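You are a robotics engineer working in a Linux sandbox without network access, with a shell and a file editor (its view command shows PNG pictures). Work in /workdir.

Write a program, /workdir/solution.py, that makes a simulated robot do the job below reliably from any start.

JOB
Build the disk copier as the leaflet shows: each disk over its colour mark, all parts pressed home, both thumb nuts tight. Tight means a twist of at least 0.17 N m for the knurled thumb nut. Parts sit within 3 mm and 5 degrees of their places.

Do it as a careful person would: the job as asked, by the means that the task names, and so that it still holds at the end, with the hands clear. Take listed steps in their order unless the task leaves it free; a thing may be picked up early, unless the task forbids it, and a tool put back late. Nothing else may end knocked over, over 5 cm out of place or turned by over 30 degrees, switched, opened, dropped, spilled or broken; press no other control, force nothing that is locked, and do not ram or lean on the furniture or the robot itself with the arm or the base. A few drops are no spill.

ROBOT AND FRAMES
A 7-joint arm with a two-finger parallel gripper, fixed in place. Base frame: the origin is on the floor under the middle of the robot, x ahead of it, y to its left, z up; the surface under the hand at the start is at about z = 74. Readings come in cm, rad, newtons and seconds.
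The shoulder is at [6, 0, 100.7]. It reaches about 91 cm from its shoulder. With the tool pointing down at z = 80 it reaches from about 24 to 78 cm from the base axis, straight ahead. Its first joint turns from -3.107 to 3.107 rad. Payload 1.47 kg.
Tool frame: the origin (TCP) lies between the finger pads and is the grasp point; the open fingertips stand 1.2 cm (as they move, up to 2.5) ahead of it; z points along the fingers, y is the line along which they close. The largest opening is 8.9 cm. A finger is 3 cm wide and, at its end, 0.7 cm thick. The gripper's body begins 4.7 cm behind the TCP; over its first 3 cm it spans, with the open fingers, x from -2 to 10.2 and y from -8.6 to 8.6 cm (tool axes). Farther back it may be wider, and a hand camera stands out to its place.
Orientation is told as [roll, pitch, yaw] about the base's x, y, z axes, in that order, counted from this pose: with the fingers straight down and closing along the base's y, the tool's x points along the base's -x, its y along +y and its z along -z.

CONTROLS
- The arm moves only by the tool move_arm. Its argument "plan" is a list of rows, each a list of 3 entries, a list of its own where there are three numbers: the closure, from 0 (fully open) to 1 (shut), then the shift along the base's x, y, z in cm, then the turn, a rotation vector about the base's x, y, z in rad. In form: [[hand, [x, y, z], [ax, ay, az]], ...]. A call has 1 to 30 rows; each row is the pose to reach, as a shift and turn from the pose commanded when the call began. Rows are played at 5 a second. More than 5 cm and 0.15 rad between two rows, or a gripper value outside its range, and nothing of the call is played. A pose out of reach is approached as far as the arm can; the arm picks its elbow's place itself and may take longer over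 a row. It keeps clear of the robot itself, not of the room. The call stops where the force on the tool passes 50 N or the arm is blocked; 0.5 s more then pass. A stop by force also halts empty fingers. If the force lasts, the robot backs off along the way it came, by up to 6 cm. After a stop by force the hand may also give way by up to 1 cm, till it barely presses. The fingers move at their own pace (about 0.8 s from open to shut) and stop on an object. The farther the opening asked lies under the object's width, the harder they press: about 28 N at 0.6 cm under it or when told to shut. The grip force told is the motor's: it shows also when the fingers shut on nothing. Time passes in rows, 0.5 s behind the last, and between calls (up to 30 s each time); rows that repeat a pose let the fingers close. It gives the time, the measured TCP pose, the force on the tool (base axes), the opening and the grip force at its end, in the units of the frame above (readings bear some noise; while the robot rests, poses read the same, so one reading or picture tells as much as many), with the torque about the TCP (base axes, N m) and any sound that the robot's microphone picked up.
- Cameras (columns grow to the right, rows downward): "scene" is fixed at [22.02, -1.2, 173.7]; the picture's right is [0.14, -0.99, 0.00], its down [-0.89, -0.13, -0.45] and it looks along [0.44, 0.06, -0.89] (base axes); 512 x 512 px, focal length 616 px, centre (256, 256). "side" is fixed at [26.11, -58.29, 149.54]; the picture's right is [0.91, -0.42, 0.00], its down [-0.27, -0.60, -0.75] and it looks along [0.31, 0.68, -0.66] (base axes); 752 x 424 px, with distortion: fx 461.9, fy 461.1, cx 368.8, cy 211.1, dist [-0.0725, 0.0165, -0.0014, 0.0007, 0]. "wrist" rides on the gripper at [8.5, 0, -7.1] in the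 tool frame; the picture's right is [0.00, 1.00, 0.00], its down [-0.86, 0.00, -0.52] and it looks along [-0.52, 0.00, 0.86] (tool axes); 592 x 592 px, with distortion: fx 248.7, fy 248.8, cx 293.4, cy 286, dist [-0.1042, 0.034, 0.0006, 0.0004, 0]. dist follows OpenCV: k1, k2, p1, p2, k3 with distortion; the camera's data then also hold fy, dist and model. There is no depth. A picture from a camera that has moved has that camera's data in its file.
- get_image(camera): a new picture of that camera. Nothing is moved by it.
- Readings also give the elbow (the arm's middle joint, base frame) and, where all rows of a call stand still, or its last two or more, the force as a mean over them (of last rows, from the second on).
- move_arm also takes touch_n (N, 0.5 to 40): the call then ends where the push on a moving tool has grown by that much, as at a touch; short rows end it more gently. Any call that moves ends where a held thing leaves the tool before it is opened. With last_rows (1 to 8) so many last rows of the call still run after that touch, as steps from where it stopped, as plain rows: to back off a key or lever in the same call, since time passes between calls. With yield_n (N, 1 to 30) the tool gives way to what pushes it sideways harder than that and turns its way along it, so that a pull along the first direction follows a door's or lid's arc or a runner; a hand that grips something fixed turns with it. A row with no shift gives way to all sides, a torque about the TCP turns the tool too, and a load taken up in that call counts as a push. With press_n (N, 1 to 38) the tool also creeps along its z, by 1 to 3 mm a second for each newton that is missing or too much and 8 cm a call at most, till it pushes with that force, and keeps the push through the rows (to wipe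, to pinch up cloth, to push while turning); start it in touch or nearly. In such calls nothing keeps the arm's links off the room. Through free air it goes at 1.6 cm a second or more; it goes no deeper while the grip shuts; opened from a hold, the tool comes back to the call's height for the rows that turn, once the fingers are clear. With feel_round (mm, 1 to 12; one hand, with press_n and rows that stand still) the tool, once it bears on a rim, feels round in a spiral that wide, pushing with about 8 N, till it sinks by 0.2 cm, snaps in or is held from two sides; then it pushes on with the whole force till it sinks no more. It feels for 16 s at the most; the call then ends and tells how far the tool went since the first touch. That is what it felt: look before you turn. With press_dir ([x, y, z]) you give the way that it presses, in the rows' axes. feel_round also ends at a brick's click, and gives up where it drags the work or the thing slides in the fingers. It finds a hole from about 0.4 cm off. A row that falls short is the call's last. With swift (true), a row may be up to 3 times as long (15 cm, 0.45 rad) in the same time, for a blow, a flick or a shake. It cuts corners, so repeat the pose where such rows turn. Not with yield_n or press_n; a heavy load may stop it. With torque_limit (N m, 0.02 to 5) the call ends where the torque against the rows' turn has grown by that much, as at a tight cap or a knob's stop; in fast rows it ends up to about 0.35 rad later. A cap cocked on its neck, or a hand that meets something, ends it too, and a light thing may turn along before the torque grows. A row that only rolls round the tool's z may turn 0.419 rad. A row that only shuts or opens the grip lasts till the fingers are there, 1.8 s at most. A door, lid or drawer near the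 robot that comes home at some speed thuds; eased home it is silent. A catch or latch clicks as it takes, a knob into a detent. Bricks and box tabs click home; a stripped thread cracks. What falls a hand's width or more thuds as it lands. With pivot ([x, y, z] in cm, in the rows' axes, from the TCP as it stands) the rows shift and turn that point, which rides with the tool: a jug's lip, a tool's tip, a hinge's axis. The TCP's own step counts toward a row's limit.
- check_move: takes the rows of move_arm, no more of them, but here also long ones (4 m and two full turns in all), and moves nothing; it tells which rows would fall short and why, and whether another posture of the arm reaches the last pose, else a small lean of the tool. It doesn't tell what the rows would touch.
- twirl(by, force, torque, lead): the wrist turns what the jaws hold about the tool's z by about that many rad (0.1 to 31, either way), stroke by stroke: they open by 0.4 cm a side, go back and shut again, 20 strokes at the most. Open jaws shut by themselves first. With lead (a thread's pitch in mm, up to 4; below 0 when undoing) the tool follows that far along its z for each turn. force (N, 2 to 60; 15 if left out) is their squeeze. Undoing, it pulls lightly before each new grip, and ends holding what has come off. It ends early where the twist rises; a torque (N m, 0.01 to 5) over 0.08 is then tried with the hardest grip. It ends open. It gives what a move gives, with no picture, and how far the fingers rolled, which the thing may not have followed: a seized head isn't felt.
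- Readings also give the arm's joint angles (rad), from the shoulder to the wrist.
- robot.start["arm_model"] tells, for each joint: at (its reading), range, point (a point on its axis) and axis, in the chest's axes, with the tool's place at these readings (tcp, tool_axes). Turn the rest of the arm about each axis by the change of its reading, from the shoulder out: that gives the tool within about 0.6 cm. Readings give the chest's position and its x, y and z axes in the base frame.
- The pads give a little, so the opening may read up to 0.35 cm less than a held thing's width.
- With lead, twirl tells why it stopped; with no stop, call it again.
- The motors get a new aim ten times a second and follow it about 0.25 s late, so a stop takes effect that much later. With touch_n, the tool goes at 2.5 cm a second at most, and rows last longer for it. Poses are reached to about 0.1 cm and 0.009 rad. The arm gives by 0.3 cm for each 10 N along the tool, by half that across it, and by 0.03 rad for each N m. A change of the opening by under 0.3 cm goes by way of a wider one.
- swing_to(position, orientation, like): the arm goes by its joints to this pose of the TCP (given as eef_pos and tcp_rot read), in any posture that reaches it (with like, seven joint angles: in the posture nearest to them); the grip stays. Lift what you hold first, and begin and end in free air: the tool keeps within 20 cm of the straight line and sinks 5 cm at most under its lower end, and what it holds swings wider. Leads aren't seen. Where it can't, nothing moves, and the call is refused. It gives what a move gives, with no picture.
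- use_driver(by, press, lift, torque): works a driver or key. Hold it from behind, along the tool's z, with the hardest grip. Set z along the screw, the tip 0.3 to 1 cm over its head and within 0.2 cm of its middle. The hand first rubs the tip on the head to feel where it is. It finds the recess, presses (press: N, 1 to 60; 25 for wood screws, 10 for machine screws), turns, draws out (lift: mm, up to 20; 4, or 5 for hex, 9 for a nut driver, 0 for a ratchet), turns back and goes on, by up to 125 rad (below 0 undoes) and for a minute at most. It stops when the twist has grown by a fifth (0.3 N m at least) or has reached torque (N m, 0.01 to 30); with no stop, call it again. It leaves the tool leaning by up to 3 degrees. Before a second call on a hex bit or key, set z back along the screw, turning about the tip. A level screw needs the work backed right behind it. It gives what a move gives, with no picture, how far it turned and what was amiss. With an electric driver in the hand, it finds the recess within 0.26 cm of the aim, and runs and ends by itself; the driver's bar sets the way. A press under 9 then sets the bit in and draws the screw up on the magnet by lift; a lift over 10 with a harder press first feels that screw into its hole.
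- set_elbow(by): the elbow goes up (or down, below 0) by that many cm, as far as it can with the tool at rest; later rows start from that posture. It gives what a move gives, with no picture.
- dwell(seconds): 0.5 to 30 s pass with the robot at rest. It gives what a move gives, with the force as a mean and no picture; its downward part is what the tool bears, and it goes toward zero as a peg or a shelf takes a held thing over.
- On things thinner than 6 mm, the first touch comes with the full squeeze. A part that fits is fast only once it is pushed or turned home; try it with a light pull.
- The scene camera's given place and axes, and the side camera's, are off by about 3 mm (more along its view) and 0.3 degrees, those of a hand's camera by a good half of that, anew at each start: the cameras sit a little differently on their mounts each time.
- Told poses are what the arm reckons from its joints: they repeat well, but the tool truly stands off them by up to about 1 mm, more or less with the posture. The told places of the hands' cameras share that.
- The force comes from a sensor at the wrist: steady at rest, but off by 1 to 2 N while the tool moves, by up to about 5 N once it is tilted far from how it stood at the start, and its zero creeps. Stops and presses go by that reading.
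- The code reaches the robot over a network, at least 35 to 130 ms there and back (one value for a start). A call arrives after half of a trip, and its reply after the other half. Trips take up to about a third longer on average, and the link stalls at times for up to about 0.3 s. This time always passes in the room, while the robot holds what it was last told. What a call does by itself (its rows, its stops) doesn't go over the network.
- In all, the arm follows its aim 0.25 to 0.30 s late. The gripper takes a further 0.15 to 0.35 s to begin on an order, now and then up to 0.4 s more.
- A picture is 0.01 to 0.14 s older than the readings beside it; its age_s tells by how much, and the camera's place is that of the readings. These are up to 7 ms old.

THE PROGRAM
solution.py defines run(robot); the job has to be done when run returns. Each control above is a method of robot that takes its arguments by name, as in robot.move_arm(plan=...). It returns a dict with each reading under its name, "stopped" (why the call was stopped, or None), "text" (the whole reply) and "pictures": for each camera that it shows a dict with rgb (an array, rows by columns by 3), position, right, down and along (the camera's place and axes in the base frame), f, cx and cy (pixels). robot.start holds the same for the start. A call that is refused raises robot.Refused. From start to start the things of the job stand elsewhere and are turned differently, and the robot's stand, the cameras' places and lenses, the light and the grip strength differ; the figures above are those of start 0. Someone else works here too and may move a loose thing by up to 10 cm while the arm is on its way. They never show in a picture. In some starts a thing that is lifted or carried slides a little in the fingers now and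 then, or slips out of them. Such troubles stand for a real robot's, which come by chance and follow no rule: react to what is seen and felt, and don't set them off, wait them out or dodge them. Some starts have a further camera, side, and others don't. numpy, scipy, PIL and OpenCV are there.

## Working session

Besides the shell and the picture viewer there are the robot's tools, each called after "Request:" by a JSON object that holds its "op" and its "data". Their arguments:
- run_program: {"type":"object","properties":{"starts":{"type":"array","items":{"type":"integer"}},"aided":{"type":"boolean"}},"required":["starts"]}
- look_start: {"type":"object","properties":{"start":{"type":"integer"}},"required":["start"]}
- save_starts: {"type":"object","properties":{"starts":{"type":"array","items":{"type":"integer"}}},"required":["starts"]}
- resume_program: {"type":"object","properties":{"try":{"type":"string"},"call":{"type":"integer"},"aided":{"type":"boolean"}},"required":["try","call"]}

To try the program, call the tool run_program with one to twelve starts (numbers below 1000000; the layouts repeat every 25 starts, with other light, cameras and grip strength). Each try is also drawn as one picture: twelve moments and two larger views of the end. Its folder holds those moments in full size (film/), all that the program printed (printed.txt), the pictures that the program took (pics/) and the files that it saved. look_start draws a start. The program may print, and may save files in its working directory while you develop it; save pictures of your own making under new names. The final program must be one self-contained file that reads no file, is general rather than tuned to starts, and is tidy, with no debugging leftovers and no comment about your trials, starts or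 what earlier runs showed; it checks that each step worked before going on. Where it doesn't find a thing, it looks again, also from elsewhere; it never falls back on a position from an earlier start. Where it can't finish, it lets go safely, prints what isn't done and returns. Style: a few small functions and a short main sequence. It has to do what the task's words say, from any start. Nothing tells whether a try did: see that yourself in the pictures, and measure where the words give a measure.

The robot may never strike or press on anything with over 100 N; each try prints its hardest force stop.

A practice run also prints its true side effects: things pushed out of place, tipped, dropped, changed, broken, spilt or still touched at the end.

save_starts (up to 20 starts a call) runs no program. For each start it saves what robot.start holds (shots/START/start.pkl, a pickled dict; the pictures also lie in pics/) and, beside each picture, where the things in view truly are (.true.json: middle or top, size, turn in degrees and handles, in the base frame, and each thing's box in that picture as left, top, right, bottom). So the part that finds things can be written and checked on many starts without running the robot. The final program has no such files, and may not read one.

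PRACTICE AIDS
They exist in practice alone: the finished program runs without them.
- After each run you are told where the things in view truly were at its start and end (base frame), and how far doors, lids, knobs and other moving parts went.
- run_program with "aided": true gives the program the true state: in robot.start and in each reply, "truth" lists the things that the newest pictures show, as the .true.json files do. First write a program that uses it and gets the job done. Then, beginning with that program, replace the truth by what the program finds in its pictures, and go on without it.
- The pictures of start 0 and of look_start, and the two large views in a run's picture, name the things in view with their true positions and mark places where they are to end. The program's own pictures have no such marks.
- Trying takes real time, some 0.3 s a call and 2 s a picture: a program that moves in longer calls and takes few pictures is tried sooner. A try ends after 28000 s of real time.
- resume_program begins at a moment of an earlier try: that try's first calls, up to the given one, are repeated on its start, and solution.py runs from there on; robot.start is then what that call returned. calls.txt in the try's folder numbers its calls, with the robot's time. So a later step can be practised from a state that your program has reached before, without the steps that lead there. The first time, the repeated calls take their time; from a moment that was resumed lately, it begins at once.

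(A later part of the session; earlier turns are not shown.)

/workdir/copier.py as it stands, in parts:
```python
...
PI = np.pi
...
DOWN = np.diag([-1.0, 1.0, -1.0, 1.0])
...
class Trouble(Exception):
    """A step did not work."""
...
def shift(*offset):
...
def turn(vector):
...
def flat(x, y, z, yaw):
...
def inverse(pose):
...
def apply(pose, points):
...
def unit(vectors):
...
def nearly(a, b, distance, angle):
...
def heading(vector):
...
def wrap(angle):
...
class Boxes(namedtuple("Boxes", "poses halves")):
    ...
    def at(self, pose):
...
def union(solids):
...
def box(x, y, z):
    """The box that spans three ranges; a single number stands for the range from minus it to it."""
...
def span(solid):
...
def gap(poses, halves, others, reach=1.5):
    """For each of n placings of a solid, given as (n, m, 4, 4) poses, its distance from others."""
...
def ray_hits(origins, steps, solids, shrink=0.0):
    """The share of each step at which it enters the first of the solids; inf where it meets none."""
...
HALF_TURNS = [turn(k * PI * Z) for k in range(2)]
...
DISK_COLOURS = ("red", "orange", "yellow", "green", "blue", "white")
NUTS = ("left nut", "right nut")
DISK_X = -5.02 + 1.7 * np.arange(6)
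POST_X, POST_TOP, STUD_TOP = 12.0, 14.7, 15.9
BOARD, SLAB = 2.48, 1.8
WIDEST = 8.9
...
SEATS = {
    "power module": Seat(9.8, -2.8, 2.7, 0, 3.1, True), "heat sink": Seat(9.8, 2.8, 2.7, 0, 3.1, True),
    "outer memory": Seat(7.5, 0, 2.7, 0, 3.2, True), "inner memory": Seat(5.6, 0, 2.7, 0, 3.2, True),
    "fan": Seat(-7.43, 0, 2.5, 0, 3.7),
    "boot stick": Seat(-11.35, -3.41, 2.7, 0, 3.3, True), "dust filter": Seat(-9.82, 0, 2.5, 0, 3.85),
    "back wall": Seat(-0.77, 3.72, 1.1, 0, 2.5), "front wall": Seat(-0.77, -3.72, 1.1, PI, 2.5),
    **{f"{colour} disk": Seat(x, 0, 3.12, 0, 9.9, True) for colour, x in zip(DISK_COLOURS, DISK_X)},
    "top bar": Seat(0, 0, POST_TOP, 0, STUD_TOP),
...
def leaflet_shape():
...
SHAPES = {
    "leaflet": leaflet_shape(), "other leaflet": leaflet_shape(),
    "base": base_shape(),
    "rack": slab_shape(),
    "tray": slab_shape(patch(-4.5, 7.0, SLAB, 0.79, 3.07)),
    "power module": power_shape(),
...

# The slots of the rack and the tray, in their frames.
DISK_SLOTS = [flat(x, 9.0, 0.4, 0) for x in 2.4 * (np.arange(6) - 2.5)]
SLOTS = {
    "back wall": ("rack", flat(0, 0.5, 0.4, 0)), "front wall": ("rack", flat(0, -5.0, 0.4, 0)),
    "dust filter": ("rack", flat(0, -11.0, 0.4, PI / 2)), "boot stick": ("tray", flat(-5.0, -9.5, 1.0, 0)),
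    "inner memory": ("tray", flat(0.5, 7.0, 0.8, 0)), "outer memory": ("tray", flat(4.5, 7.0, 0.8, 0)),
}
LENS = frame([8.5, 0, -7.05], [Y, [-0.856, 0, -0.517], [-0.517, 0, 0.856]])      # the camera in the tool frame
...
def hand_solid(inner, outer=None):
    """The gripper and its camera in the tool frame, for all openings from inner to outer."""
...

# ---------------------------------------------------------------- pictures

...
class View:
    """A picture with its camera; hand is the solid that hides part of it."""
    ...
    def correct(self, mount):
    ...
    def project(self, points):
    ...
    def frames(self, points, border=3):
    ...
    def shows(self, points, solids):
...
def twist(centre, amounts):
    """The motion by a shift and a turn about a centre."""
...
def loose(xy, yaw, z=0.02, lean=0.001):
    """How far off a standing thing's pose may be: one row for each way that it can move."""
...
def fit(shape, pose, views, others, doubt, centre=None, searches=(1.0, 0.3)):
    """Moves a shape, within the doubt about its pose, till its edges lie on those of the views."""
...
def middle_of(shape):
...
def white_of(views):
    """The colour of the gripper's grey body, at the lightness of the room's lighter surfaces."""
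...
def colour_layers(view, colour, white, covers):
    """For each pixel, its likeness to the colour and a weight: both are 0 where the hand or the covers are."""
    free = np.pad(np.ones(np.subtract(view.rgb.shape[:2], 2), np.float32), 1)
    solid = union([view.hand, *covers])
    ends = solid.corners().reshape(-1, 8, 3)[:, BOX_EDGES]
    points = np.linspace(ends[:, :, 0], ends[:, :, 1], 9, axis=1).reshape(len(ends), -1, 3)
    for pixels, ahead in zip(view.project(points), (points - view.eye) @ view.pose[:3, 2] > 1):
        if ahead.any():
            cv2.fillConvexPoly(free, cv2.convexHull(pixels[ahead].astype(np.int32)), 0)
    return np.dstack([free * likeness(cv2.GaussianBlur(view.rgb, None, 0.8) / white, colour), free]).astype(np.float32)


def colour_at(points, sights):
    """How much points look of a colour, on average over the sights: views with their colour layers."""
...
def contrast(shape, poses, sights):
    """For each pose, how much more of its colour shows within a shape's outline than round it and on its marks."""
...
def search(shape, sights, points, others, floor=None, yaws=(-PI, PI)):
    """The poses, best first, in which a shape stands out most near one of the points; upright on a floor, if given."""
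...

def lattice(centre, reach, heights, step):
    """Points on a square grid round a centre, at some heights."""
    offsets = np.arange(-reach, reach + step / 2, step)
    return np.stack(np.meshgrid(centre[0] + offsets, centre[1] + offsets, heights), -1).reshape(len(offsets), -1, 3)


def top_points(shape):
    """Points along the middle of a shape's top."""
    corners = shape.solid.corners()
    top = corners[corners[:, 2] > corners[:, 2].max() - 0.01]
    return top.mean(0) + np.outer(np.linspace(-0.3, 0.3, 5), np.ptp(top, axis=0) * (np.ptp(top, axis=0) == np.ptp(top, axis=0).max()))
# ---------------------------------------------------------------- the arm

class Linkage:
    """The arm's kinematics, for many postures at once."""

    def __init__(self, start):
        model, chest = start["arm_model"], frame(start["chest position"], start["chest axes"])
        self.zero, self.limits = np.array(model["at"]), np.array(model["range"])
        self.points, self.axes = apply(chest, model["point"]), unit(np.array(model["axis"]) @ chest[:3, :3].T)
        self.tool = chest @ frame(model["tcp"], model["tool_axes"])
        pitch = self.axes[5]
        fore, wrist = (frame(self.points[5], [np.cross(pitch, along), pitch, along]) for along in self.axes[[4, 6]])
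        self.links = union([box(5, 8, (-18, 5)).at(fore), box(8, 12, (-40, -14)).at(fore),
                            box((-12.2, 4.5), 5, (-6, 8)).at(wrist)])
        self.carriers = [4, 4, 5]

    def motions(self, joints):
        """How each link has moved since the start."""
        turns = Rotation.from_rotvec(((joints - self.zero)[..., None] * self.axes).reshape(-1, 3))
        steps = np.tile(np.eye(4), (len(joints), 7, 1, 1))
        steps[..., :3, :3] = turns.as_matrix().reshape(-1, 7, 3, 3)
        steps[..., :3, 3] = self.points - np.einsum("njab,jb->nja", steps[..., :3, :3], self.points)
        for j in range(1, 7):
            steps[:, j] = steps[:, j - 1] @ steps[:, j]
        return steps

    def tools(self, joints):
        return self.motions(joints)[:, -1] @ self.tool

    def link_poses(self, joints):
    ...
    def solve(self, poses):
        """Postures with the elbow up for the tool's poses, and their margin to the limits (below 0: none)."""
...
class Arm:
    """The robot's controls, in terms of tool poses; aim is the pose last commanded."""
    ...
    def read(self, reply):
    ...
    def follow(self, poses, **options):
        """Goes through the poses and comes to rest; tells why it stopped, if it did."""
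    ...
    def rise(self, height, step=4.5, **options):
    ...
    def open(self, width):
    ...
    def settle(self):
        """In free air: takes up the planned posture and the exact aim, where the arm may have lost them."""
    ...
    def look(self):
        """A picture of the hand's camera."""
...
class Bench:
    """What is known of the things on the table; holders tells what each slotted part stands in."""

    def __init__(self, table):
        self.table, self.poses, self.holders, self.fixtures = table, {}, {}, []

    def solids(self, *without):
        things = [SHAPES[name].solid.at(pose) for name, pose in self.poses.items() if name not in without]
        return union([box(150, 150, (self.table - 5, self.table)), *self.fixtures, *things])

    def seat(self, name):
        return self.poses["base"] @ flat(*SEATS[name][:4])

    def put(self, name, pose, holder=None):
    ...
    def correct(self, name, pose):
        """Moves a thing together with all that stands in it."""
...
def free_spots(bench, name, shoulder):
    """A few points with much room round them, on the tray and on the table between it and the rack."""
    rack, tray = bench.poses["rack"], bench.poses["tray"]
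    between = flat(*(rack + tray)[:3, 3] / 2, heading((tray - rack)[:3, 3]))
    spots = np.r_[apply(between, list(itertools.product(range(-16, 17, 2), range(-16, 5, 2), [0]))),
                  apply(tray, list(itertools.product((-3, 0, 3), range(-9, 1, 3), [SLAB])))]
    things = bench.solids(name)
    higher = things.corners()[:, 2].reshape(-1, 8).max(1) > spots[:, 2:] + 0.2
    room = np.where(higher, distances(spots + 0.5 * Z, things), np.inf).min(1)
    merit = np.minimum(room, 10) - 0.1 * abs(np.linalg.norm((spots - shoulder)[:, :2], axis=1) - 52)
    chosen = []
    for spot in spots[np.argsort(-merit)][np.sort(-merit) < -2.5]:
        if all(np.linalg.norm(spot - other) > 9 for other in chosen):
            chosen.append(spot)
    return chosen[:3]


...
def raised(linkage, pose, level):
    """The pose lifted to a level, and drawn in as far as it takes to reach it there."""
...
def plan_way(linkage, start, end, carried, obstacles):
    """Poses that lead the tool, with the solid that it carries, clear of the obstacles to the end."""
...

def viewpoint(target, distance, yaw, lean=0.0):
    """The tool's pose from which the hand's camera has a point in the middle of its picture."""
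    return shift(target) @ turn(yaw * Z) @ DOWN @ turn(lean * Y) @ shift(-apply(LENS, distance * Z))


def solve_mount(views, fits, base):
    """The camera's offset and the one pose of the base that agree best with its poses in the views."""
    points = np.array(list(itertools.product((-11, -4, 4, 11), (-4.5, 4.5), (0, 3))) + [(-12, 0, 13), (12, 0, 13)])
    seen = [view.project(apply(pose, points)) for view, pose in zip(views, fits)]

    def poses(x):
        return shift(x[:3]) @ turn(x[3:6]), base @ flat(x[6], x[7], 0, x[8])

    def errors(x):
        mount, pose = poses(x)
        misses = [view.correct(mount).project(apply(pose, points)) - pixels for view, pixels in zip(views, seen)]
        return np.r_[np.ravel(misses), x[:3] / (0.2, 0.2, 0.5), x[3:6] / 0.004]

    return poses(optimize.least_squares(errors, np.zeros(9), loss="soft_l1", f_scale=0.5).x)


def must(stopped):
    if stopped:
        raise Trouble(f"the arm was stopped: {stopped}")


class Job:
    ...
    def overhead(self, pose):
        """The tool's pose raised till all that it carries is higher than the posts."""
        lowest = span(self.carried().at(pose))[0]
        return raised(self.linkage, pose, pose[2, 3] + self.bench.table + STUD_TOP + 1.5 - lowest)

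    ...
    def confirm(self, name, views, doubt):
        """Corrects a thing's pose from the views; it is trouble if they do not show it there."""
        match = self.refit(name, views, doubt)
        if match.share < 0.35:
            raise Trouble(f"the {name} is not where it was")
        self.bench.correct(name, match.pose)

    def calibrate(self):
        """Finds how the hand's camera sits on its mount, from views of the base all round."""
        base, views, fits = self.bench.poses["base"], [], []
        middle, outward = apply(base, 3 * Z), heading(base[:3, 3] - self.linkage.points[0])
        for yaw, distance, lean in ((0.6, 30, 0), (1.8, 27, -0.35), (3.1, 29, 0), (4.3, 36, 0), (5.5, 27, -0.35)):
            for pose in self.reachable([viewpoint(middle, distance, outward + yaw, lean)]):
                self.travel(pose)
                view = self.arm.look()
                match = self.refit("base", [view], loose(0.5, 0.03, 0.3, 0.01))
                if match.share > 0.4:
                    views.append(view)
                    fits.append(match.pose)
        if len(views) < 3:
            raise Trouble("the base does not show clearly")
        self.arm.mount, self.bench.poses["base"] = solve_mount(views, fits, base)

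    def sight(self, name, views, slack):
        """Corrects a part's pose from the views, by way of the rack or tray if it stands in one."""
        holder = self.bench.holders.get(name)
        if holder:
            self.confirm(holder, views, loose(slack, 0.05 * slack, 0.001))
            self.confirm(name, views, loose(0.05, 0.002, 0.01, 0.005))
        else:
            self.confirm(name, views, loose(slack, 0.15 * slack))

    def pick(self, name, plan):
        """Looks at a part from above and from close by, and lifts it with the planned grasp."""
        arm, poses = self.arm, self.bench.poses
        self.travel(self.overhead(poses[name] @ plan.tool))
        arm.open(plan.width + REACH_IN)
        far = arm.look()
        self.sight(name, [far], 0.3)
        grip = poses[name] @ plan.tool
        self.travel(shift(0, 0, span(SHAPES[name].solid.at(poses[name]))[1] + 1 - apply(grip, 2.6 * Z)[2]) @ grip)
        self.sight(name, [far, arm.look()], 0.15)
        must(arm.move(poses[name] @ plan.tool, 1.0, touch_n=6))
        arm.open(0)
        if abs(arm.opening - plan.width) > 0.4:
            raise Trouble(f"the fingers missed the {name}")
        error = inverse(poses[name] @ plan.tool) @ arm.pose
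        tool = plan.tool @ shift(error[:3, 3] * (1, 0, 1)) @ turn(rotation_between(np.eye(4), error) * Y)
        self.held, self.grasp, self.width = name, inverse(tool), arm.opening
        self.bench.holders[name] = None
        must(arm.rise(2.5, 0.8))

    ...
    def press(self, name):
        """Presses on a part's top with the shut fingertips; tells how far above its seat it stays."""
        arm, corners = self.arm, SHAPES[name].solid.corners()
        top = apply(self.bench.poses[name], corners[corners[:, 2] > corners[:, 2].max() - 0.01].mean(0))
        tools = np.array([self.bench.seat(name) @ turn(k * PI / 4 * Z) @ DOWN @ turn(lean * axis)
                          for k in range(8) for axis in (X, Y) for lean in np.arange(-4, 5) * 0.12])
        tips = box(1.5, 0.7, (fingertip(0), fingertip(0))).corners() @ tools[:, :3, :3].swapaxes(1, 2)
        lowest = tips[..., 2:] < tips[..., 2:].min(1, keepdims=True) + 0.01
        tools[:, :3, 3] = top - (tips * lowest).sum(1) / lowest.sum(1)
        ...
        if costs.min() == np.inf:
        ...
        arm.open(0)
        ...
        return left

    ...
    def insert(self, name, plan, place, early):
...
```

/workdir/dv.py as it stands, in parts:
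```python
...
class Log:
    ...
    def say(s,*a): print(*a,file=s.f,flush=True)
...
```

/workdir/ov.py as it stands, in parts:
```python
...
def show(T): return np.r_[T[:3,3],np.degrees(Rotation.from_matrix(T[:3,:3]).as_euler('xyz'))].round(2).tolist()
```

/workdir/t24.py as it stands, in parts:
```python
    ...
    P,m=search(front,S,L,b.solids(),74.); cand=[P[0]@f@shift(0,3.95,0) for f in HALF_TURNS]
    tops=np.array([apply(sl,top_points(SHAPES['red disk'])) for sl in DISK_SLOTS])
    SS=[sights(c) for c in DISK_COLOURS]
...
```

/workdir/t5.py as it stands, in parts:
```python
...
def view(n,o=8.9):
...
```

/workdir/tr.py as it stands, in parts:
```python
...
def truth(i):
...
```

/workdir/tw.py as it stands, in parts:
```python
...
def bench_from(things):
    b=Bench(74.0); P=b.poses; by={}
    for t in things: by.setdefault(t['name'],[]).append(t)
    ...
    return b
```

```bash
cd /workdir && python - <<'E'
p='/workdir/src/35_find.py'; s=open(p).read()
a=s.index('def lattice(')
s=s[:a]+'''def lattice(centre, reach, heights, step):
    """Points on a square grid round the origin of a frame, at some heights."""
    offsets = np.arange(-reach, reach + step / 2, step)
    return apply(centre, np.stack(np.meshgrid(offsets, offsets, heights), -1).reshape(len(offsets), -1, 3))


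def top_of(shape):
    """The middle of a shape's top."""
    corners = shape.solid.corners()
    return corners[corners[:, 2] > corners[:, 2].max() - 0.01].mean(0)


def levelled(shape, pose, others):
    """The pose laid flat on what is under it, if it lies nearly so; else None."""
    axis = abs(pose[2, :3]).argmax()
    tilt, middle = np.cross(pose[:3, axis] * np.sign(pose[2, axis]), Z), apply(pose, middle_of(shape))
    pose = twist(middle, np.r_[0, 0, 0, unit(tilt) * np.arcsin(np.linalg.norm(tilt))]) @ pose
    drop = span(shape.solid.at(pose))[0] - middle[2] + ray_hits(middle, -Z, others)
    return shift(0, 0, -drop) @ pose if np.linalg.norm(tilt) < 0.3 and abs(drop) < 0.45 else None


def locate(shape, spot, sights, others):
    """The best pose for a shape near a spot, in any attitude, and how well it suits colours and edges."""
    views, middle = [view for view, _ in sights], middle_of(shape)
    reach = shape.solid.halves.max()
    rough = search(shape, sights, lattice(shift(spot), reach, (-0.5, 0, 0.5), 0.3), others)[0][0]
    turns = [shift(middle) @ turn(vector) @ shift(-middle) for vector in Rotation.create_group("O").as_rotvec()]
    poses = []
    for pose in sorted(rough @ np.array(turns), key=lambda pose: -pose[2, 2]):
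        if not any(nearly(pose, other @ alike, 99, 0.1) for other in poses for alike in shape.alike):
            poses.append(pose)
    merits, found = contrast(shape, np.array(poses), sights), []
    for pose in np.array(poses)[merits > merits.max() - 0.2]:
        for start, doubt in ((levelled(shape, pose, others), loose(0.2, 0.1)), (pose, loose(0.15, 0.1, 0.15, 0.1))):
            if start is not None:
                match = fit(shape, start, views, others, doubt)
                usual = 0.04 * (start is not pose) + 0.03 * (match.pose[2, 2] > 0.99)
                found.append((contrast(shape, match.pose[None], sights)[0] + match.share + usual, match.pose))
    return max(found, key=lambda entry: entry[0])
'''
s=s.replace('solid = union([view.hand, *covers])','solid = union([view.hand, *covers])')
open(p,'w').write(s)

p='/workdir/src/20_parts.py'; s=open(p).read()
s=s.replace('''    "leaflet": leaflet_shape(), "other leaflet": leaflet_shape(),
''','''    **dict.fromkeys(LEAFLETS, leaflet_shape()),
''')
s=s.replace('''NUTS = ("left nut", "right nut")
''','''NUTS = ("left nut", "right nut")
LEAFLETS = ("first leaflet", "second leaflet", "third leaflet")
''')
s=s.replace("BOARD, SLAB = 2.48, 1.8","TABLE, BOARD, SLAB, RESTS = 74.0, 2.48, 1.8, 1.2")
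open(p,'w').write(s)

p='/workdir/src/60_job.py'; s=open(p).read()
a=s.index('def viewpoint'); b=s.index('    def pick(')
s=s[:a]+'''class Job(Scout):
    """Handles the parts."""

'''+s[b:]
s=s.replace('''        arm, corners = self.arm, SHAPES[name].solid.corners()
        top = apply(self.bench.poses[name], corners[corners[:, 2] > corners[:, 2].max() - 0.01].mean(0))
''','''        arm, top = self.arm, apply(self.bench.poses[name], top_of(SHAPES[name]))
''')
open(p,'w').write(s)

p='/workdir/src/50_plan.py'; s=open(p).read()
s=s.replace('''    def __init__(self, table):
        self.table, self.poses, self.holders, self.fixtures = table, {}, {}, []
''','''    def __init__(self):
        self.poses, self.holders, self.fixtures = {}, {}, []
''').replace("(self.table - 5, self.table)","(TABLE - 5, TABLE)")
s=s.replace('''    def seat(self, name):''','''    def middle(self):
        """The frame on the table halfway from the rack to the tray."""
        rack, tray = self.poses["rack"], self.poses["tray"]
        return flat(*(rack + tray)[:2, 3] / 2, TABLE, heading((tray - rack)[:3, 3]))

    def seat(self, name):''')
s=s.replace('''    rack, tray = bench.poses["rack"], bench.poses["tray"]
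    between = flat(*(rack + tray)[:3, 3] / 2, heading((tray - rack)[:3, 3]))
    spots = np.r_[apply(between, list(itertools.product(range(-16, 17, 2), range(-16, 5, 2), [0]))),
                  apply(tray, list(''','''    spots = np.r_[apply(bench.middle(), list(itertools.product(range(-16, 17, 2), range(-16, 5, 2), [0]))),
                  apply(bench.poses["tray"], list(''')
open(p,'w').write(s)
E
sed -i 's/Bench(74.0)/Bench()/' tw.py
cat > src/55_scout.py <<'E'
# ---------------------------------------------------------------- looking round

def viewpoint(target, distance, yaw, lean=0.0):
    """The tool's pose from which the hand's camera has a point in the middle of its picture."""
    return shift(target) @ turn(yaw * Z) @ DOWN @ turn(lean * Y) @ shift(-apply(LENS, distance * Z))


def solve_mount(views, fits, base):
    """The camera's offset and the one pose of the base that agree best with its poses in the views."""
    points = np.array(list(itertools.product((-11, -4, 4, 11), (-4.5, 4.5), (0, 3))) + [(-12, 0, 13), (12, 0, 13)])
    seen = [view.project(apply(pose, points)) for view, pose in zip(views, fits)]

    def poses(x):
        return shift(x[:3]) @ turn(x[3:6]), base @ flat(x[6], x[7], 0, x[8])

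    def errors(x):
        mount, pose = poses(x)
        misses = [view.correct(mount).project(apply(pose, points)) - pixels for view, pixels in zip(views, seen)]
        return np.r_[np.ravel(misses), x[:3] / (0.2, 0.2, 0.5), x[3:6] / 0.004]

    return poses(optimize.least_squares(errors, np.zeros(9), loss="soft_l1", f_scale=0.5).x)


def must(stopped):
    if stopped:
        raise Trouble(f"the arm was stopped: {stopped}")


class Scout:
    """Moves the arm through free air and finds things."""

    def __init__(self, robot):
        self.arm, self.bench, self.white = Arm(robot), Bench(), None
        self.linkage = self.arm.linkage
        self.shoulder = self.linkage.points[0]
        self.held, self.grasp = None, None      # the part in the hand, and its pose in the tool frame
        scene = View(robot.start["pictures"]["scene"])
        self.centre = scene.eye + scene.pose[:3, 2] * (TABLE - scene.eye[2]) / scene.pose[2, 2]

    def carried(self):
        hand = hand_solid(self.arm.opening)
        return union([hand, SHAPES[self.held].solid.at(self.grasp)]) if self.held else hand

    def travel(self, pose):
        must(self.arm.follow(plan_way(self.linkage, self.arm.aim, pose, self.carried(), self.bench.solids(self.held))))
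        self.arm.settle()

    def overhead(self, pose):
        """The tool's pose raised till all that it carries is higher than the posts."""
        lowest = span(self.carried().at(pose))[0]
        return raised(self.linkage, pose, pose[2, 3] + TABLE + STUD_TOP + 1.5 - lowest)

    def look_round(self, target, distance, sides, *without):
        """Views of a point from some sides, told from the way out from the robot, as far as the arm gets there."""
        views, hand, obstacles = [], self.carried(), self.bench.solids(self.held)
        ways = sorted(itertools.product((1, 1.25, 1.5), (0, -0.3, 0.3), (0, 0.25, 0.5, -0.25, -0.45)),
                      key=lambda way: 2 * way[0] + 0.5 * abs(way[1]) + abs(way[2]))
        for side in heading(target - self.shoulder) + np.array(sides):
            poses = np.array([viewpoint(target, k * distance, side + yaw, lean) for k, yaw, lean in ways])
            eyes = (poses @ LENS)[:, :3, 3]
            clear = ray_hits(eyes, target - eyes, self.bench.solids(self.held, *without)) > 0.93
            joints, margins = self.linkage.solve(poses)
            room = np.minimum(gap(poses[:, None] @ hand.poses, hand.halves, obstacles, 3),
                              gap(self.linkage.link_poses(joints), self.linkage.links.halves, obstacles, 3))
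            for pose in poses[clear & (margins > 0.1) & (room > 2.9)][:1]:
                self.travel(pose)
                views.append(self.arm.look())
        return views

    def sweep(self, radius):
        """Views from an arc high over the place that the scene camera looks at."""
        views, height = [], TABLE + 31
        must(self.arm.rise(max(height - self.arm.aim[2, 3], 0)))
        for angle in heading(self.centre - self.shoulder) + 0.3 * np.arange(-3, 4):
            self.travel(flat(*self.shoulder[:2], height, angle) @ flat(radius, 0, 0, PI / 2) @ DOWN)
            views.append(self.arm.look())
        self.white = white_of(views)
        return views

    def sights(self, colour, views, *without):
        """The views with their layers for a colour; what is known and is no mere floor is left out of them."""
        covers = [SHAPES[name].solid.at(pose) for name, pose in self.bench.poses.items()
                  if name not in ("rack", "tray", "top bar", *without)]
        return [(view, colour_layers(view, colour, self.white, covers)) for view in views]

    def colour_order(self, views, places, *without):
        """For each of the disks' colours the place that has it, and how clearly they show."""
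        table = np.array([colour_at(places, self.sights(colour, views, *without)).mean(1) for colour in DISK_COLOURS])
        order = optimize.linear_sum_assignment(-table)[1]
        return order, table[range(6), order].mean()

    def refit(self, name, views, doubt, searches=(1.0, 0.3)):
        if self.held:
            self.bench.poses[self.held] = self.arm.pose @ self.grasp
        return fit(SHAPES[name], self.bench.poses[name], views, self.bench.solids(name), doubt, searches=searches)

    def confirm(self, name, views, doubt):
        """Corrects a thing's pose from the views; it is trouble if they do not show it there."""
        match = self.refit(name, views, doubt)
        if match.share < 0.35:
            raise Trouble(f"the {name} is not where it was")
        self.bench.correct(name, match.pose)

    def sight(self, name, views, slack):
        """Corrects a part's pose from the views, by way of the rack or tray if it stands in one."""
        holder = self.bench.holders.get(name)
        if holder:
            self.confirm(holder, views, loose(slack, 0.05 * slack, 0.001))
            self.confirm(name, views, loose(0.05, 0.002, 0.01, 0.005))
        else:
            self.confirm(name, views, loose(slack, 0.15 * slack))

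    def find_standing(self, name, views, centre, reach, floor=TABLE, part=None):
        """The two ways round in which a large flat thing, or a part of it, may stand where its colour shows."""
        shape = SHAPES[name] if part is None else SHAPES[name]._replace(solid=part)
        points = lattice(centre, reach, [floor - centre[2, 3] + 2 * shape.solid.halves[0, 2]], 1.0)
        poses, merits = search(shape, self.sights(shape.colour, views), points, self.bench.solids(name), floor)
        if merits[0] < 0.35:
            raise Trouble(f"the {name} was not found")
        middle = shape.solid.poses[0]
        return [poses[0] @ middle @ half @ inverse(middle) for half in HALF_TURNS]

    def find_holders(self, views):
        """Finds the tray and the rack, and what stands in their slots."""
        bench, dots = self.bench, np.outer(np.linspace(-0.5, 0.5, 5), Y)
        stick = apply(SLOTS["boot stick"][1], top_of(SHAPES["boot stick"]) + dots)[None]
        tabs = np.array([apply(slot, top_of(SHAPES["red disk"]) + dots) for slot in DISK_SLOTS])
        purple = self.sights("purple", views)
        bench.put("tray", max(self.find_standing("tray", views, shift(self.centre), 55),
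                              key=lambda pose: colour_at(apply(pose, stick), purple).mean()))
        bench.put("rack", max(self.find_standing("rack", views, shift(self.centre), 55, part=RACK_FRONT),
                              key=lambda pose: self.colour_order(views, apply(pose, tabs))[1]))
        for name in ("tray", "rack"):
            self.confirm(name, views, loose(0.6, 0.04, 0.001))
        order, clearness = self.colour_order(views, apply(bench.poses["rack"], tabs))
        if clearness < 0.35:
            raise Trouble("the disks were not found")
        disks = {f"{colour} disk": ("rack", DISK_SLOTS[k]) for colour, k in zip(DISK_COLOURS, order)}
        for name, (holder, slot) in {**SLOTS, **disks}.items():
            bench.put(name, bench.poses[holder] @ slot, holder)

    def find_base(self, views):
        fits = [fit(SHAPES["base"], pose, views, self.bench.solids("base"), loose(0.6, 0.04, 0.001))
                for pose in self.find_standing("base", views, self.bench.middle(), 30)]
        best = max(fits, key=lambda match: match.share + self.colour_order(views, apply(match.pose, MARKS))[1])
        self.bench.put("base", best.pose)

    def find_bar(self, views):
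        bench = self.bench
        bench.put("top bar", self.find_standing("top bar", views, bench.middle(), 30, TABLE + RESTS)[0])
        self.confirm("top bar", views, loose(0.6, 0.04))
        bench.fixtures += [box((x - 0.6, x + 0.6), 3, (-RESTS, 0)).at(bench.poses["top bar"]) for x in (-7.75, 7.75)]

    def find_leaflets(self, views):
        """Finds the leaflets that lean behind the work, so that the arm keeps clear of them."""
        middle = self.bench.middle()
        for name in LEAFLETS:
            poses, merits = search(SHAPES[name], self.sights("paper", views), lattice(middle, 75, [13], 1.5),
                                   self.bench.solids(), TABLE, heading(middle[:3, 0]) + np.array([-0.3, 0.3]))
            if merits[0] > 0.35:
                self.bench.put(name, poses[0])

    def calibrate(self):
        """Finds how the hand's camera sits on its mount, from views of the base all round."""
        base = self.bench.poses["base"]
        views = self.look_round(apply(base, 3 * Z), 28, (0.6, 1.8, 3.1, 4.3, 5.5), "base")
        fits = [self.refit("base", [view], loose(0.5, 0.03, 0.3, 0.01)) for view in views]
        clear = [(view, match.pose) for view, match in zip(views, fits) if match.share > 0.4]
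        if len(clear) < 3:
            raise Trouble("the base does not show clearly")
        self.arm.mount, self.bench.poses["base"] = solve_mount(*zip(*clear), base)
        return views

    def find_loose(self, names, views):
        """Finds parts that lie about, by their colours in the views, and makes sure of each from close by."""
        bench, missing, barred = self.bench, list(names), []
        points = lattice(bench.middle() @ shift(9, 0, 0), 40, (0.7, 1.7, 2.7), 0.7)
        while missing and len(barred) < 5:
            shape = SHAPES[missing[0]]
            poses, _ = search(shape, self.sights(shape.colour, views), points, union([bench.solids(), *barred]))
            spot = apply(poses[0], middle_of(shape))
            sights = self.sights(shape.colour, self.look_round(spot, 17 + shape.solid.halves.max(), (0.8, 2.4, 3.9, 5.5)))
            alike = [name for name in missing if SHAPES[name].colour == shape.colour and name != NUTS[NUTS[0] in missing]]
            found = {name: locate(SHAPES[name], spot, sights, bench.solids()) for name in alike if sights}
            best = max(found, key=lambda name: found[name][0], default=None)
            if best and found[best][0] > 0.9:
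                bench.put(best, found[best][1])
                missing.remove(best)
            else:
                barred.append(box(2, 2, 5).at(shift(spot)))
        if missing:
            raise Trouble(f"the {missing[0]} was not found")

    def overview(self):
        """Views of the whole bench from above."""
        places = apply(self.bench.middle(), [(-4, -12, 0), (-4, 10, 0), (16, 10, 0), (36, 12, 0), (36, -12, 0), (16, -14, 0)])
        return [view for k, place in enumerate(places) for view in self.look_round(place + 3 * Z, 32, [(0.7, -0.7)[k % 2]])]

    def survey(self):
        """Finds all the things of the job."""
        self.arm.open(WIDEST)
        views = self.sweep(56)
        for find in (self.find_holders, self.find_base, self.find_bar, self.find_leaflets):
            find(views)
        views += self.calibrate()
        views = [view.correct(self.arm.mount) for view in views] + self.overview()
        for name in ("tray", "rack", "top bar"):
            self.confirm(name, views, loose(0.3, 0.02, 0.001))
        self.find_loose(("fan", "power module", "heat sink", *NUTS), views)


E
python - <<'E'
p='/workdir/src/20_parts.py'; s=open(p).read()
s=s.replace('''# The slots of the rack and the tray, in their frames.
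''','''MARKS = np.array([[(x + k, -4.68, BOARD) for k in (-0.2, 0, 0.2)] for x in DISK_X])      # the base's colour marks
RACK_FRONT = box(7.34, (-13.45, 5.5), (0, SLAB))      # what the disks leave in sight of the rack

# The slots of the rack and the tray, in their frames.
''')
open(p,'w').write(s)
E
./build.sh; python - <<'E'
from copier import *
for lean in (0,.3,-.3): print(lean,(viewpoint(np.zeros(3),20,0,lean)@LENS)[:3,3].round(1),viewpoint(np.zeros(3),20,0,lean)[:3,3].round(1))
E
```

```text
0 [-10.3   0.   17.1] [-1.8  0.  10.1]
0.3 [-4.8  0.  19.4] [ 1.2  0.  10.2]
-0.3 [-14.9   0.   13.3] [-4.7  0.   9.1]
```

```bash
cd /workdir && cat > dx.py <<'E'
"""dev: logging Job"""
import sys; sys.path.insert(0,'/workdir')
from tw import *
import copier
from dv import Log
from ov import show
import pickle,traceback,time,os
from tr import truth
KEY={'power module':'black power module','heat sink':'gold heat sink','fan':'square case fan','boot stick':'purple boot stick','dust filter':'white dust filter','base':'disk copier base','top bar':'top bar'}
def key(n): return KEY.get(n) or ('copier memory module' if 'memory' in n else 'ribbed guide wall' if 'wall' in n else n+' caddy')
def start_no():
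    try: return int(os.getcwd().split('start')[-1].split('_')[0])
    except Exception: return None
def layout():
    d=os.getcwd(); n=start_no(); os.chdir('/workdir')
    try: return truth(n%25)
    finally: os.chdir(d)
class J(Job):
    def __init__(s,R):
        Job.__init__(s,R); s.R=R; s.say=R.say; s.looks=[]; s.npic=0; look=s.arm.look
        def look2():
            v=look(); s.npic+=1; v.k=s.npic; return v
        s.arm.look=look2; loc=copier.locate
        def locate2(shape,spot,sights,others):
            t=time.process_time(); r=loc(shape,spot,sights,others); n=[k for k in SHAPES if SHAPES[k] is shape][0]
            s.say('locate',n,spot.round(1),len(sights),round(r[0],2),show(r[1]),*s.true(n,r[1]),'cpu',round(time.process_time()-t,1))
            s.looks.append((n,spot,[v.k for v,_ in sights],dict(s.bench.poses),list(s.bench.fixtures),s.arm.mount,s.white,r)); pickle.dump(s.looks,open('looks.pkl','wb')); return r
        copier.locate=locate2
    def true(s,n,pose):
        c=apply(pose,middle_of(SHAPES[n])); l=[t for t in s.R.truth or [] if t['name']==key(n)]
        if not l: return ()
        t=min(l,key=lambda t:np.linalg.norm(t['centre']-c)); return 'T',(t['centre']-c).round(2).tolist(),'yaw',round(float(np.degrees(wrap(2*(np.radians(t['yaw'])-heading(pose[:3,0])))/2)),1),'tilt',t['tilt']
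    def refit(s,n,v,d,*a,**k):
        m=Job.refit(s,n,v,d,*a,**k); s.say('refit',n,show(inverse(s.bench.poses[n])@m.pose),round(m.share,2),m.count,*s.true(n,m.pose)); return m
    def check_grasp(s,v):
        g=s.grasp; m=Job.check_grasp(s,v); s.say('inhand',show(inverse(g)@s.grasp) if g is not s.grasp else 'same',[round(x.share,2) for x in m or ()],'TAKEN' if g is not s.grasp else '',*s.true(s.held,s.arm.pose@s.grasp))
    def lower(s,h,p,*a,**k):
        Job.lower(s,h,p,*a,**k); s.say('lowered',show(inverse(s.bench.poses[h]@p)@s.arm.pose@s.grasp))
    def slide(s,r): s.say('slide',round(r,2)); Job.slide(s,r)
    def press(s,n):
        r=Job.press(s,n); s.say('pressed',r); return r
    def dump(s,f='state.pkl'): pickle.dump((s.bench,s.arm.mount,s.arm.aim,s.arm.closure,s.held,s.grasp,s.white),open(f,'wb'))
    def load(s,f): s.bench,s.arm.mount,s.arm.aim,s.arm.closure,s.held,s.grasp,s.white=pickle.load(open(f,'rb')); s.arm.sure=False
def runner(main):
    def run(robot):
        R=Log(robot)
        try: main(R,R.say)
        except Exception: R.say(traceback.format_exc())
        R.say('cpu',round(time.process_time()))
    return run
E
cat > solution.py <<'E'
import sys; sys.path.insert(0,'/workdir')
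from dx import *
def main(R,say):
    R.truth=layout(); j=J(R)
    try: j.survey()
    finally:
        j.dump()
        for n,p in j.bench.poses.items(): say('AT',n,show(p),*j.true(n,p))
run=runner(main)
E
```

```text
(no output)
```

Request:
{"op": "run_program", "data": {"starts": [202,206,211,215,217,200]}}

```text
start 202: the program ran to its end; ended at 294 s after 120 calls; force stops 0; side effects: none; picture: runs/019_start202/film.png
truly, at the start (base frame, cm): disk copier base middle [43.4, -10.6, 81.9], turned -180.0 degrees; ribbed guide wall middle [61.5, 11.8, 78.8], turned -94.0 degrees; ribbed guide wall middle [56.0, 12.2, 78.8], turned -94.0 degrees; square case fan middle [42.2, -22.0, 77.0], turned 76.0 degrees; white dust filter middle [50.3, 12.6, 78.3], turned -4.0 degrees; top bar middle [65.5, -11.3, 75.5], turned -85.0 degrees; copier memory module middle [69.3, -35.1, 76.3], turned -90.0 degrees; copier memory module middle [69.3, -39.1, 76.3], turned -90.0 degrees; gold heat sink middle [57.0, -46.7, 75.2], turned -7.0 degrees; black power module middle [64.4, -6.7, 76.7], turned 171.0 degrees; purple boot stick middle [52.8, -29.6, 77.2], turned -90.0 degrees; red disk caddy middle [70.2, 10.1, 80.1], turned -94.0 degrees; orange disk caddy middle [70.6, 17.3, 80.1], turned -94.0 degrees; yellow disk caddy middle [69.9, 5.3, 80.1], turned -94.0 degrees; green disk caddy middle [70.3, 12.5, 80.1], turned -94.0 degrees; blue disk caddy middle [70.0, 7.7, 80.1], turned -94.0 degrees
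truly, at the end (base frame, cm): disk copier base middle [43.4, -10.6, 81.9], turned -180.0 degrees; ribbed guide wall middle [61.5, 11.8, 78.8], turned -94.0 degrees; ribbed guide wall middle [56.0, 12.2, 78.8], turned -94.0 degrees; square case fan middle [42.2, -22.0, 77.0], turned 76.0 degrees; white dust filter middle [50.3, 12.6, 78.3], turned -4.0 degrees; top bar middle [65.5, -11.3, 75.5], turned -85.0 degrees; copier memory module middle [69.3, -35.1, 76.3], turned -90.0 degrees; copier memory module middle [69.3, -39.1, 76.3], turned -90.0 degrees; gold heat sink middle [57.0, -46.7, 75.2], turned -7.0 degrees; black power module middle [64.4, -6.7, 76.7], turned 171.0 degrees; purple boot stick middle [52.8, -29.6, 77.2], turned -90.0 degrees; red disk caddy middle [70.2, 10.1, 80.1], turned -94.0 degrees; orange disk caddy middle [70.6, 17.3, 80.1], turned -94.0 degrees; yellow disk caddy middle [69.9, 5.3, 80.1], turned -94.0 degrees; green disk caddy middle [70.3, 12.5, 80.1], turned -94.0 degrees; blue disk caddy middle [70.0, 7.7, 80.1], turned -94.0 degrees

start 206: the program ran to its end; ended at 295 s after 120 calls; force stops 0; side effects: none; picture: runs/019_start206/film.png
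truly, at the start (base frame, cm): disk copier base middle [3.0, -51.5, 81.9], turned -180.0 degrees; ribbed guide wall middle [27.6, -57.5, 78.8], turned -180.0 degrees; ribbed guide wall middle [27.6, -52.0, 78.8], turned -180.0 degrees; square case fan middle [-2.4, -38.9, 77.0], turned -54.0 degrees; white dust filter middle [27.6, -46.3, 78.3], turned -90.0 degrees; top bar middle [3.3, -62.9, 75.5], turned -177.0 degrees; copier memory module middle [-20.1, -64.3, 76.3], turned 180.0 degrees; copier memory module middle [-24.1, -64.3, 76.3], turned 180.0 degrees; gold heat sink middle [3.5, -58.6, 75.2], turned 85.0 degrees; black power module middle [-2.9, -58.8, 75.5], turned -178.0 degrees; purple boot stick middle [-14.6, -47.8, 77.2], turned -180.0 degrees; red disk caddy middle [26.4, -66.3, 80.1], turned -180.0 degrees; orange disk caddy middle [33.6, -66.3, 80.1], turned -180.0 degrees; yellow disk caddy middle [21.6, -66.3, 80.1], turned -180.0 degrees; green disk caddy middle [28.8, -66.3, 80.1], turned -180.0 degrees; blue disk caddy middle [24.0, -66.3, 80.1], turned -180.0 degrees
truly, at the end (base frame, cm): disk copier base middle [3.0, -51.5, 81.9], turned -180.0 degrees; ribbed guide wall middle [27.6, -57.5, 78.8], turned -180.0 degrees; ribbed guide wall middle [27.6, -52.0, 78.8], turned -180.0 degrees; square case fan middle [-2.4, -38.9, 77.0], turned -54.0 degrees; white dust filter middle [27.6, -46.3, 78.3], turned -90.0 degrees; top bar middle [3.3, -62.9, 75.5], turned -177.0 degrees; copier memory module middle [-20.1, -64.3, 76.3], turned 180.0 degrees; copier memory module middle [-24.1, -64.3, 76.3], turned 180.0 degrees; gold heat sink middle [3.5, -58.6, 75.2], turned 85.0 degrees; black power module middle [-2.9, -58.8, 75.5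], turned -178.0 degrees; purple boot stick middle [-14.6, -47.8, 77.2], turned -180.0 degrees; red disk caddy middle [26.4, -66.3, 80.1], turned -180.0 degrees; orange disk caddy middle [33.6, -66.3, 80.1], turned -180.0 degrees; yellow disk caddy middle [21.6, -66.3, 80.1], turned -180.0 degrees; green disk caddy middle [28.8, -66.3, 80.1], turned -180.0 degrees; blue disk caddy middle [24.0, -66.3, 80.1], turned -180.0 degrees

start 211: the program ran to its end; ended at 290 s after 115 calls; force stops 0; side effects: none; picture: runs/019_start211/film.png
truly, at the start (base frame, cm): disk copier base middle [44.9, 6.2, 81.9], turned 177.0 degrees; ribbed guide wall middle [59.6, 22.6, 78.8], turned -89.0 degrees; ribbed guide wall middle [54.1, 22.6, 78.8], turned -89.0 degrees; square case fan middle [43.5, -10.9, 77.0], turned 24.0 degrees; white dust filter middle [48.4, 22.5, 78.3], turned 1.0 degrees; top bar middle [65.2, -0.8, 75.5], turned -101.0 degrees; copier memory module middle [68.0, -26.2, 76.3], turned -90.0 degrees; copier memory module middle [68.0, -30.2, 76.3], turned -90.0 degrees; gold heat sink middle [60.1, -32.1, 76.8], turned -61.0 degrees; black power module middle [75.7, -34.2, 75.6], turned 25.0 degrees; purple boot stick middle [51.6, -20.7, 77.2], turned -90.0 degrees; red disk caddy middle [68.4, 21.6, 80.1], turned -89.0 degrees; orange disk caddy middle [68.3, 28.8, 80.1], turned -89.0 degrees; yellow disk caddy middle [68.5, 16.8, 80.1], turned -89.0 degrees; green disk caddy middle [68.3, 24.0, 80.1], turned -89.0 degrees; blue disk caddy middle [68.4, 19.2, 80.1], turned -89.0 degrees
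truly, at the end (base frame, cm): disk copier base middle [44.9, 6.2, 81.9], turned 177.0 degrees; ribbed guide wall middle [59.6, 22.6, 78.8], turned -89.0 degrees; ribbed guide wall middle [54.1, 22.6, 78.8], turned -89.0 degrees; square case fan middle [43.5, -10.9, 77.0], turned 24.0 degrees; white dust filter middle [48.4, 22.5, 78.3], turned 1.0 degrees; top bar middle [65.2, -0.8, 75.5], turned -101.0 degrees; copier memory module middle [68.0, -26.2, 76.3], turned -90.0 degrees; copier memory module middle [68.0, -30.2, 76.3], turned -90.0 degrees; gold heat sink middle [60.1, -32.1, 76.8], turned -61.0 degrees; black power module middle [75.7, -34.2, 75.6], turned 25.0 degrees; purple boot stick middle [51.6, -20.7, 77.2], turned -90.0 degrees; red disk caddy middle [68.4, 21.6, 80.1], turned -89.0 degrees; orange disk caddy middle [68.3, 28.8, 80.1], turned -89.0 degrees; yellow disk caddy middle [68.5, 16.8, 80.1], turned -89.0 degrees; green disk caddy middle [68.3, 24.0, 80.1], turned -89.0 degrees; blue disk caddy middle [68.4, 19.2, 80.1], turned -89.0 degrees

start 215: the program ran to its end; ended at 341 s after 143 calls; force stops 0; side effects: none; picture: runs/019_start215/film.png
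truly, at the start (base frame, cm): disk copier base middle [7.7, -42.4, 81.9], turned 92.0 degrees; ribbed guide wall middle [27.6, -57.5, 78.8], turned -180.0 degrees; ribbed guide wall middle [27.6, -52.0, 78.8], turned -180.0 degrees; square case fan middle [-31.6, -58.6, 77.0], turned -92.0 degrees; white dust filter middle [27.6, -46.3, 78.3], turned -90.0 degrees; top bar middle [3.5, -61.9, 75.5], turned -174.0 degrees; copier memory module middle [-20.1, -64.3, 76.3], turned -180.0 degrees; copier memory module middle [-24.1, -64.3, 76.3], turned -180.0 degrees; gold heat sink middle [14.3, -60.9, 76.8], turned 136.0 degrees; black power module middle [-10.2, -50.0, 75.5], turned -57.0 degrees; purple boot stick middle [-14.6, -47.8, 77.2], turned -180.0 degrees; red disk caddy middle [26.4, -66.3, 80.1], turned -180.0 degrees; orange disk caddy middle [33.6, -66.3, 80.1], turned -180.0 degrees; yellow disk caddy middle [21.6, -66.3, 80.1], turned -180.0 degrees; green disk caddy middle [28.8, -66.3, 80.1], turned -180.0 degrees; blue disk caddy middle [24.0, -66.3, 80.1], turned -180.0 degrees
truly, at the end (base frame, cm): disk copier base middle [7.7, -42.4, 81.9], turned 92.0 degrees; ribbed guide wall middle [27.6, -57.5, 78.8], turned -180.0 degrees; ribbed guide wall middle [27.6, -52.0, 78.8], turned -180.0 degrees; square case fan middle [-31.6, -58.6, 77.0], turned -92.0 degrees; white dust filter middle [27.6, -46.3, 78.3], turned -90.0 degrees; top bar middle [3.5, -61.9, 75.5], turned -174.0 degrees; copier memory module middle [-20.1, -64.3, 76.3], turned -180.0 degrees; copier memory module middle [-24.1, -64.3, 76.3], turned -180.0 degrees; gold heat sink middle [14.3, -60.9, 76.8], turned 136.0 degrees; black power module middle [-10.2, -50.0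, 75.5], turned -57.0 degrees; purple boot stick middle [-14.6, -47.8, 77.2], turned -180.0 degrees; red disk caddy middle [26.4, -66.3, 80.1], turned -180.0 degrees; orange disk caddy middle [33.6, -66.3, 80.1], turned -180.0 degrees; yellow disk caddy middle [21.6, -66.3, 80.1], turned -180.0 degrees; green disk caddy middle [28.8, -66.3, 80.1], turned -180.0 degrees; blue disk caddy middle [24.0, -66.3, 80.1], turned -180.0 degrees

start 217: the program ran to its end; ended at 405 s after 162 calls; force stops 0; side effects: none; picture: runs/019_start217/film.png
truly, at the start (base frame, cm): disk copier base middle [48.7, -0.8, 81.9], turned 69.0 degrees; ribbed guide wall middle [60.3, 22.5, 78.8], turned -91.0 degrees; ribbed guide wall middle [54.8, 22.6, 78.8], turned -91.0 degrees; square case fan middle [64.0, -21.8, 77.4], turned -94.0 degrees; white dust filter middle [49.1, 22.7, 78.3], turned -1.0 degrees; top bar middle [70.3, -0.6, 75.5], turned -89.0 degrees; copier memory module middle [63.7, -26.7, 76.3], turned -94.0 degrees; copier memory module middle [63.4, -30.7, 76.3], turned -94.0 degrees; gold heat sink middle [66.2, -37.2, 75.0], turned -66.0 degrees; black power module middle [75.2, -37.1, 74.9], turned -30.0 degrees; purple boot stick middle [47.6, -20.1, 77.2], turned -94.0 degrees; red disk caddy middle [69.0, 21.2, 80.1], turned -91.0 degrees; orange disk caddy middle [69.1, 28.4, 80.1], turned -91.0 degrees; yellow disk caddy middle [69.0, 16.4, 80.1], turned -91.0 degrees; green disk caddy middle [69.1, 23.6, 80.1], turned -91.0 degrees; blue disk caddy middle [69.0, 18.8, 80.1], turned -91.0 degrees
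truly, at the end (base frame, cm): disk copier base middle [48.7, -0.8, 81.9], turned 69.0 degrees; ribbed guide wall middle [60.3, 22.5, 78.8], turned -91.0 degrees; ribbed guide wall middle [54.8, 22.6, 78.8], turned -91.0 degrees; square case fan middle [64.0, -21.8, 77.4], turned -94.0 degrees; white dust filter middle [49.1, 22.7, 78.3], turned -1.0 degrees; top bar middle [70.3, -0.6, 75.5], turned -89.0 degrees; copier memory module middle [63.7, -26.7, 76.3], turned -94.0 degrees; copier memory module middle [63.4, -30.7, 76.3], turned -94.0 degrees; gold heat sink middle [63.0, -44.8, 75.0], turned -71.0 degrees; black power module middle [75.2, -37.1, 74.9], turned -30.0 degrees; purple boot stick middle [47.6, -20.1, 77.2], turned -94.0 degrees; red disk caddy middle [69.0, 21.2, 80.1], turned -91.0 degrees; orange disk caddy middle [69.1, 28.4, 80.1], turned -91.0 degrees; yellow disk caddy middle [69.0, 16.4, 80.1], turned -91.0 degrees; green disk caddy middle [69.1, 23.6, 80.1], turned -91.0 degrees; blue disk caddy middle [69.0, 18.8, 80.1], turned -91.0 degrees

start 200: the program ran to its end; ended at 291 s after 117 calls; force stops 0; side effects: none; picture: runs/019_start200/film.png
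truly, at the start (base frame, cm): disk copier base middle [63.9, 3.5, 81.9], turned -91.0 degrees; ribbed guide wall middle [61.1, 26.7, 78.8], turned -88.0 degrees; ribbed guide wall middle [55.6, 26.6, 78.8], turned -88.0 degrees; square case fan middle [51.7, 6.5, 77.0], turned 169.0 degrees; white dust filter middle [49.9, 26.4, 78.3], turned 2.0 degrees; top bar middle [74.8, 4.0, 75.5], turned -90.0 degrees; copier memory module middle [74.4, -19.0, 76.3], turned -89.0 degrees; copier memory module middle [74.4, -23.0, 76.3], turned -89.0 degrees; gold heat sink middle [79.2, 6.5, 75.2], turned -58.0 degrees; black power module middle [74.0, -28.9, 74.9], turned 73.0 degrees; purple boot stick middle [57.8, -13.9, 77.2], turned -89.0 degrees; red disk caddy middle [69.9, 25.8, 80.1], turned -88.0 degrees; orange disk caddy middle [69.8, 32.9, 80.1], turned -88.0 degrees; yellow disk caddy middle [70.1, 21.0, 80.1], turned -88.0 degrees; green disk caddy middle [69.9, 28.2, 80.1], turned -88.0 degrees; blue disk caddy middle [70.0, 23.4, 80.1], turned -88.0 degrees
truly, at the end (base frame, cm): disk copier base middle [63.9, 3.5, 81.9], turned -91.0 degrees; ribbed guide wall middle [61.1, 26.7, 78.8], turned -88.0 degrees; ribbed guide wall middle [55.6, 26.6, 78.8], turned -88.0 degrees; square case fan middle [51.7, 6.5, 77.0], turned 169.0 degrees; white dust filter middle [49.9, 26.4, 78.3], turned 2.0 degrees; top bar middle [74.8, 4.0, 75.5], turned -90.0 degrees; copier memory module middle [74.4, -19.0, 76.3], turned -89.0 degrees; copier memory module middle [74.4, -23.0, 76.3], turned -89.0 degrees; gold heat sink middle [79.2, 6.5, 75.2], turned -58.0 degrees; black power module middle [74.0, -28.9, 74.9], turned 73.0 degrees; purple boot stick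 middle [57.8, -13.9, 77.2], turned -89.0 degrees; red disk caddy middle [69.9, 25.8, 80.1], turned -88.0 degrees; orange disk caddy middle [69.8, 32.9, 80.1], turned -88.0 degrees; yellow disk caddy middle [70.1, 21.0, 80.1], turned -88.0 degrees; green disk caddy middle [69.9, 28.2, 80.1], turned -88.0 degrees; blue disk caddy middle [70.0, 23.4, 80.1], turned -88.0 degrees
```

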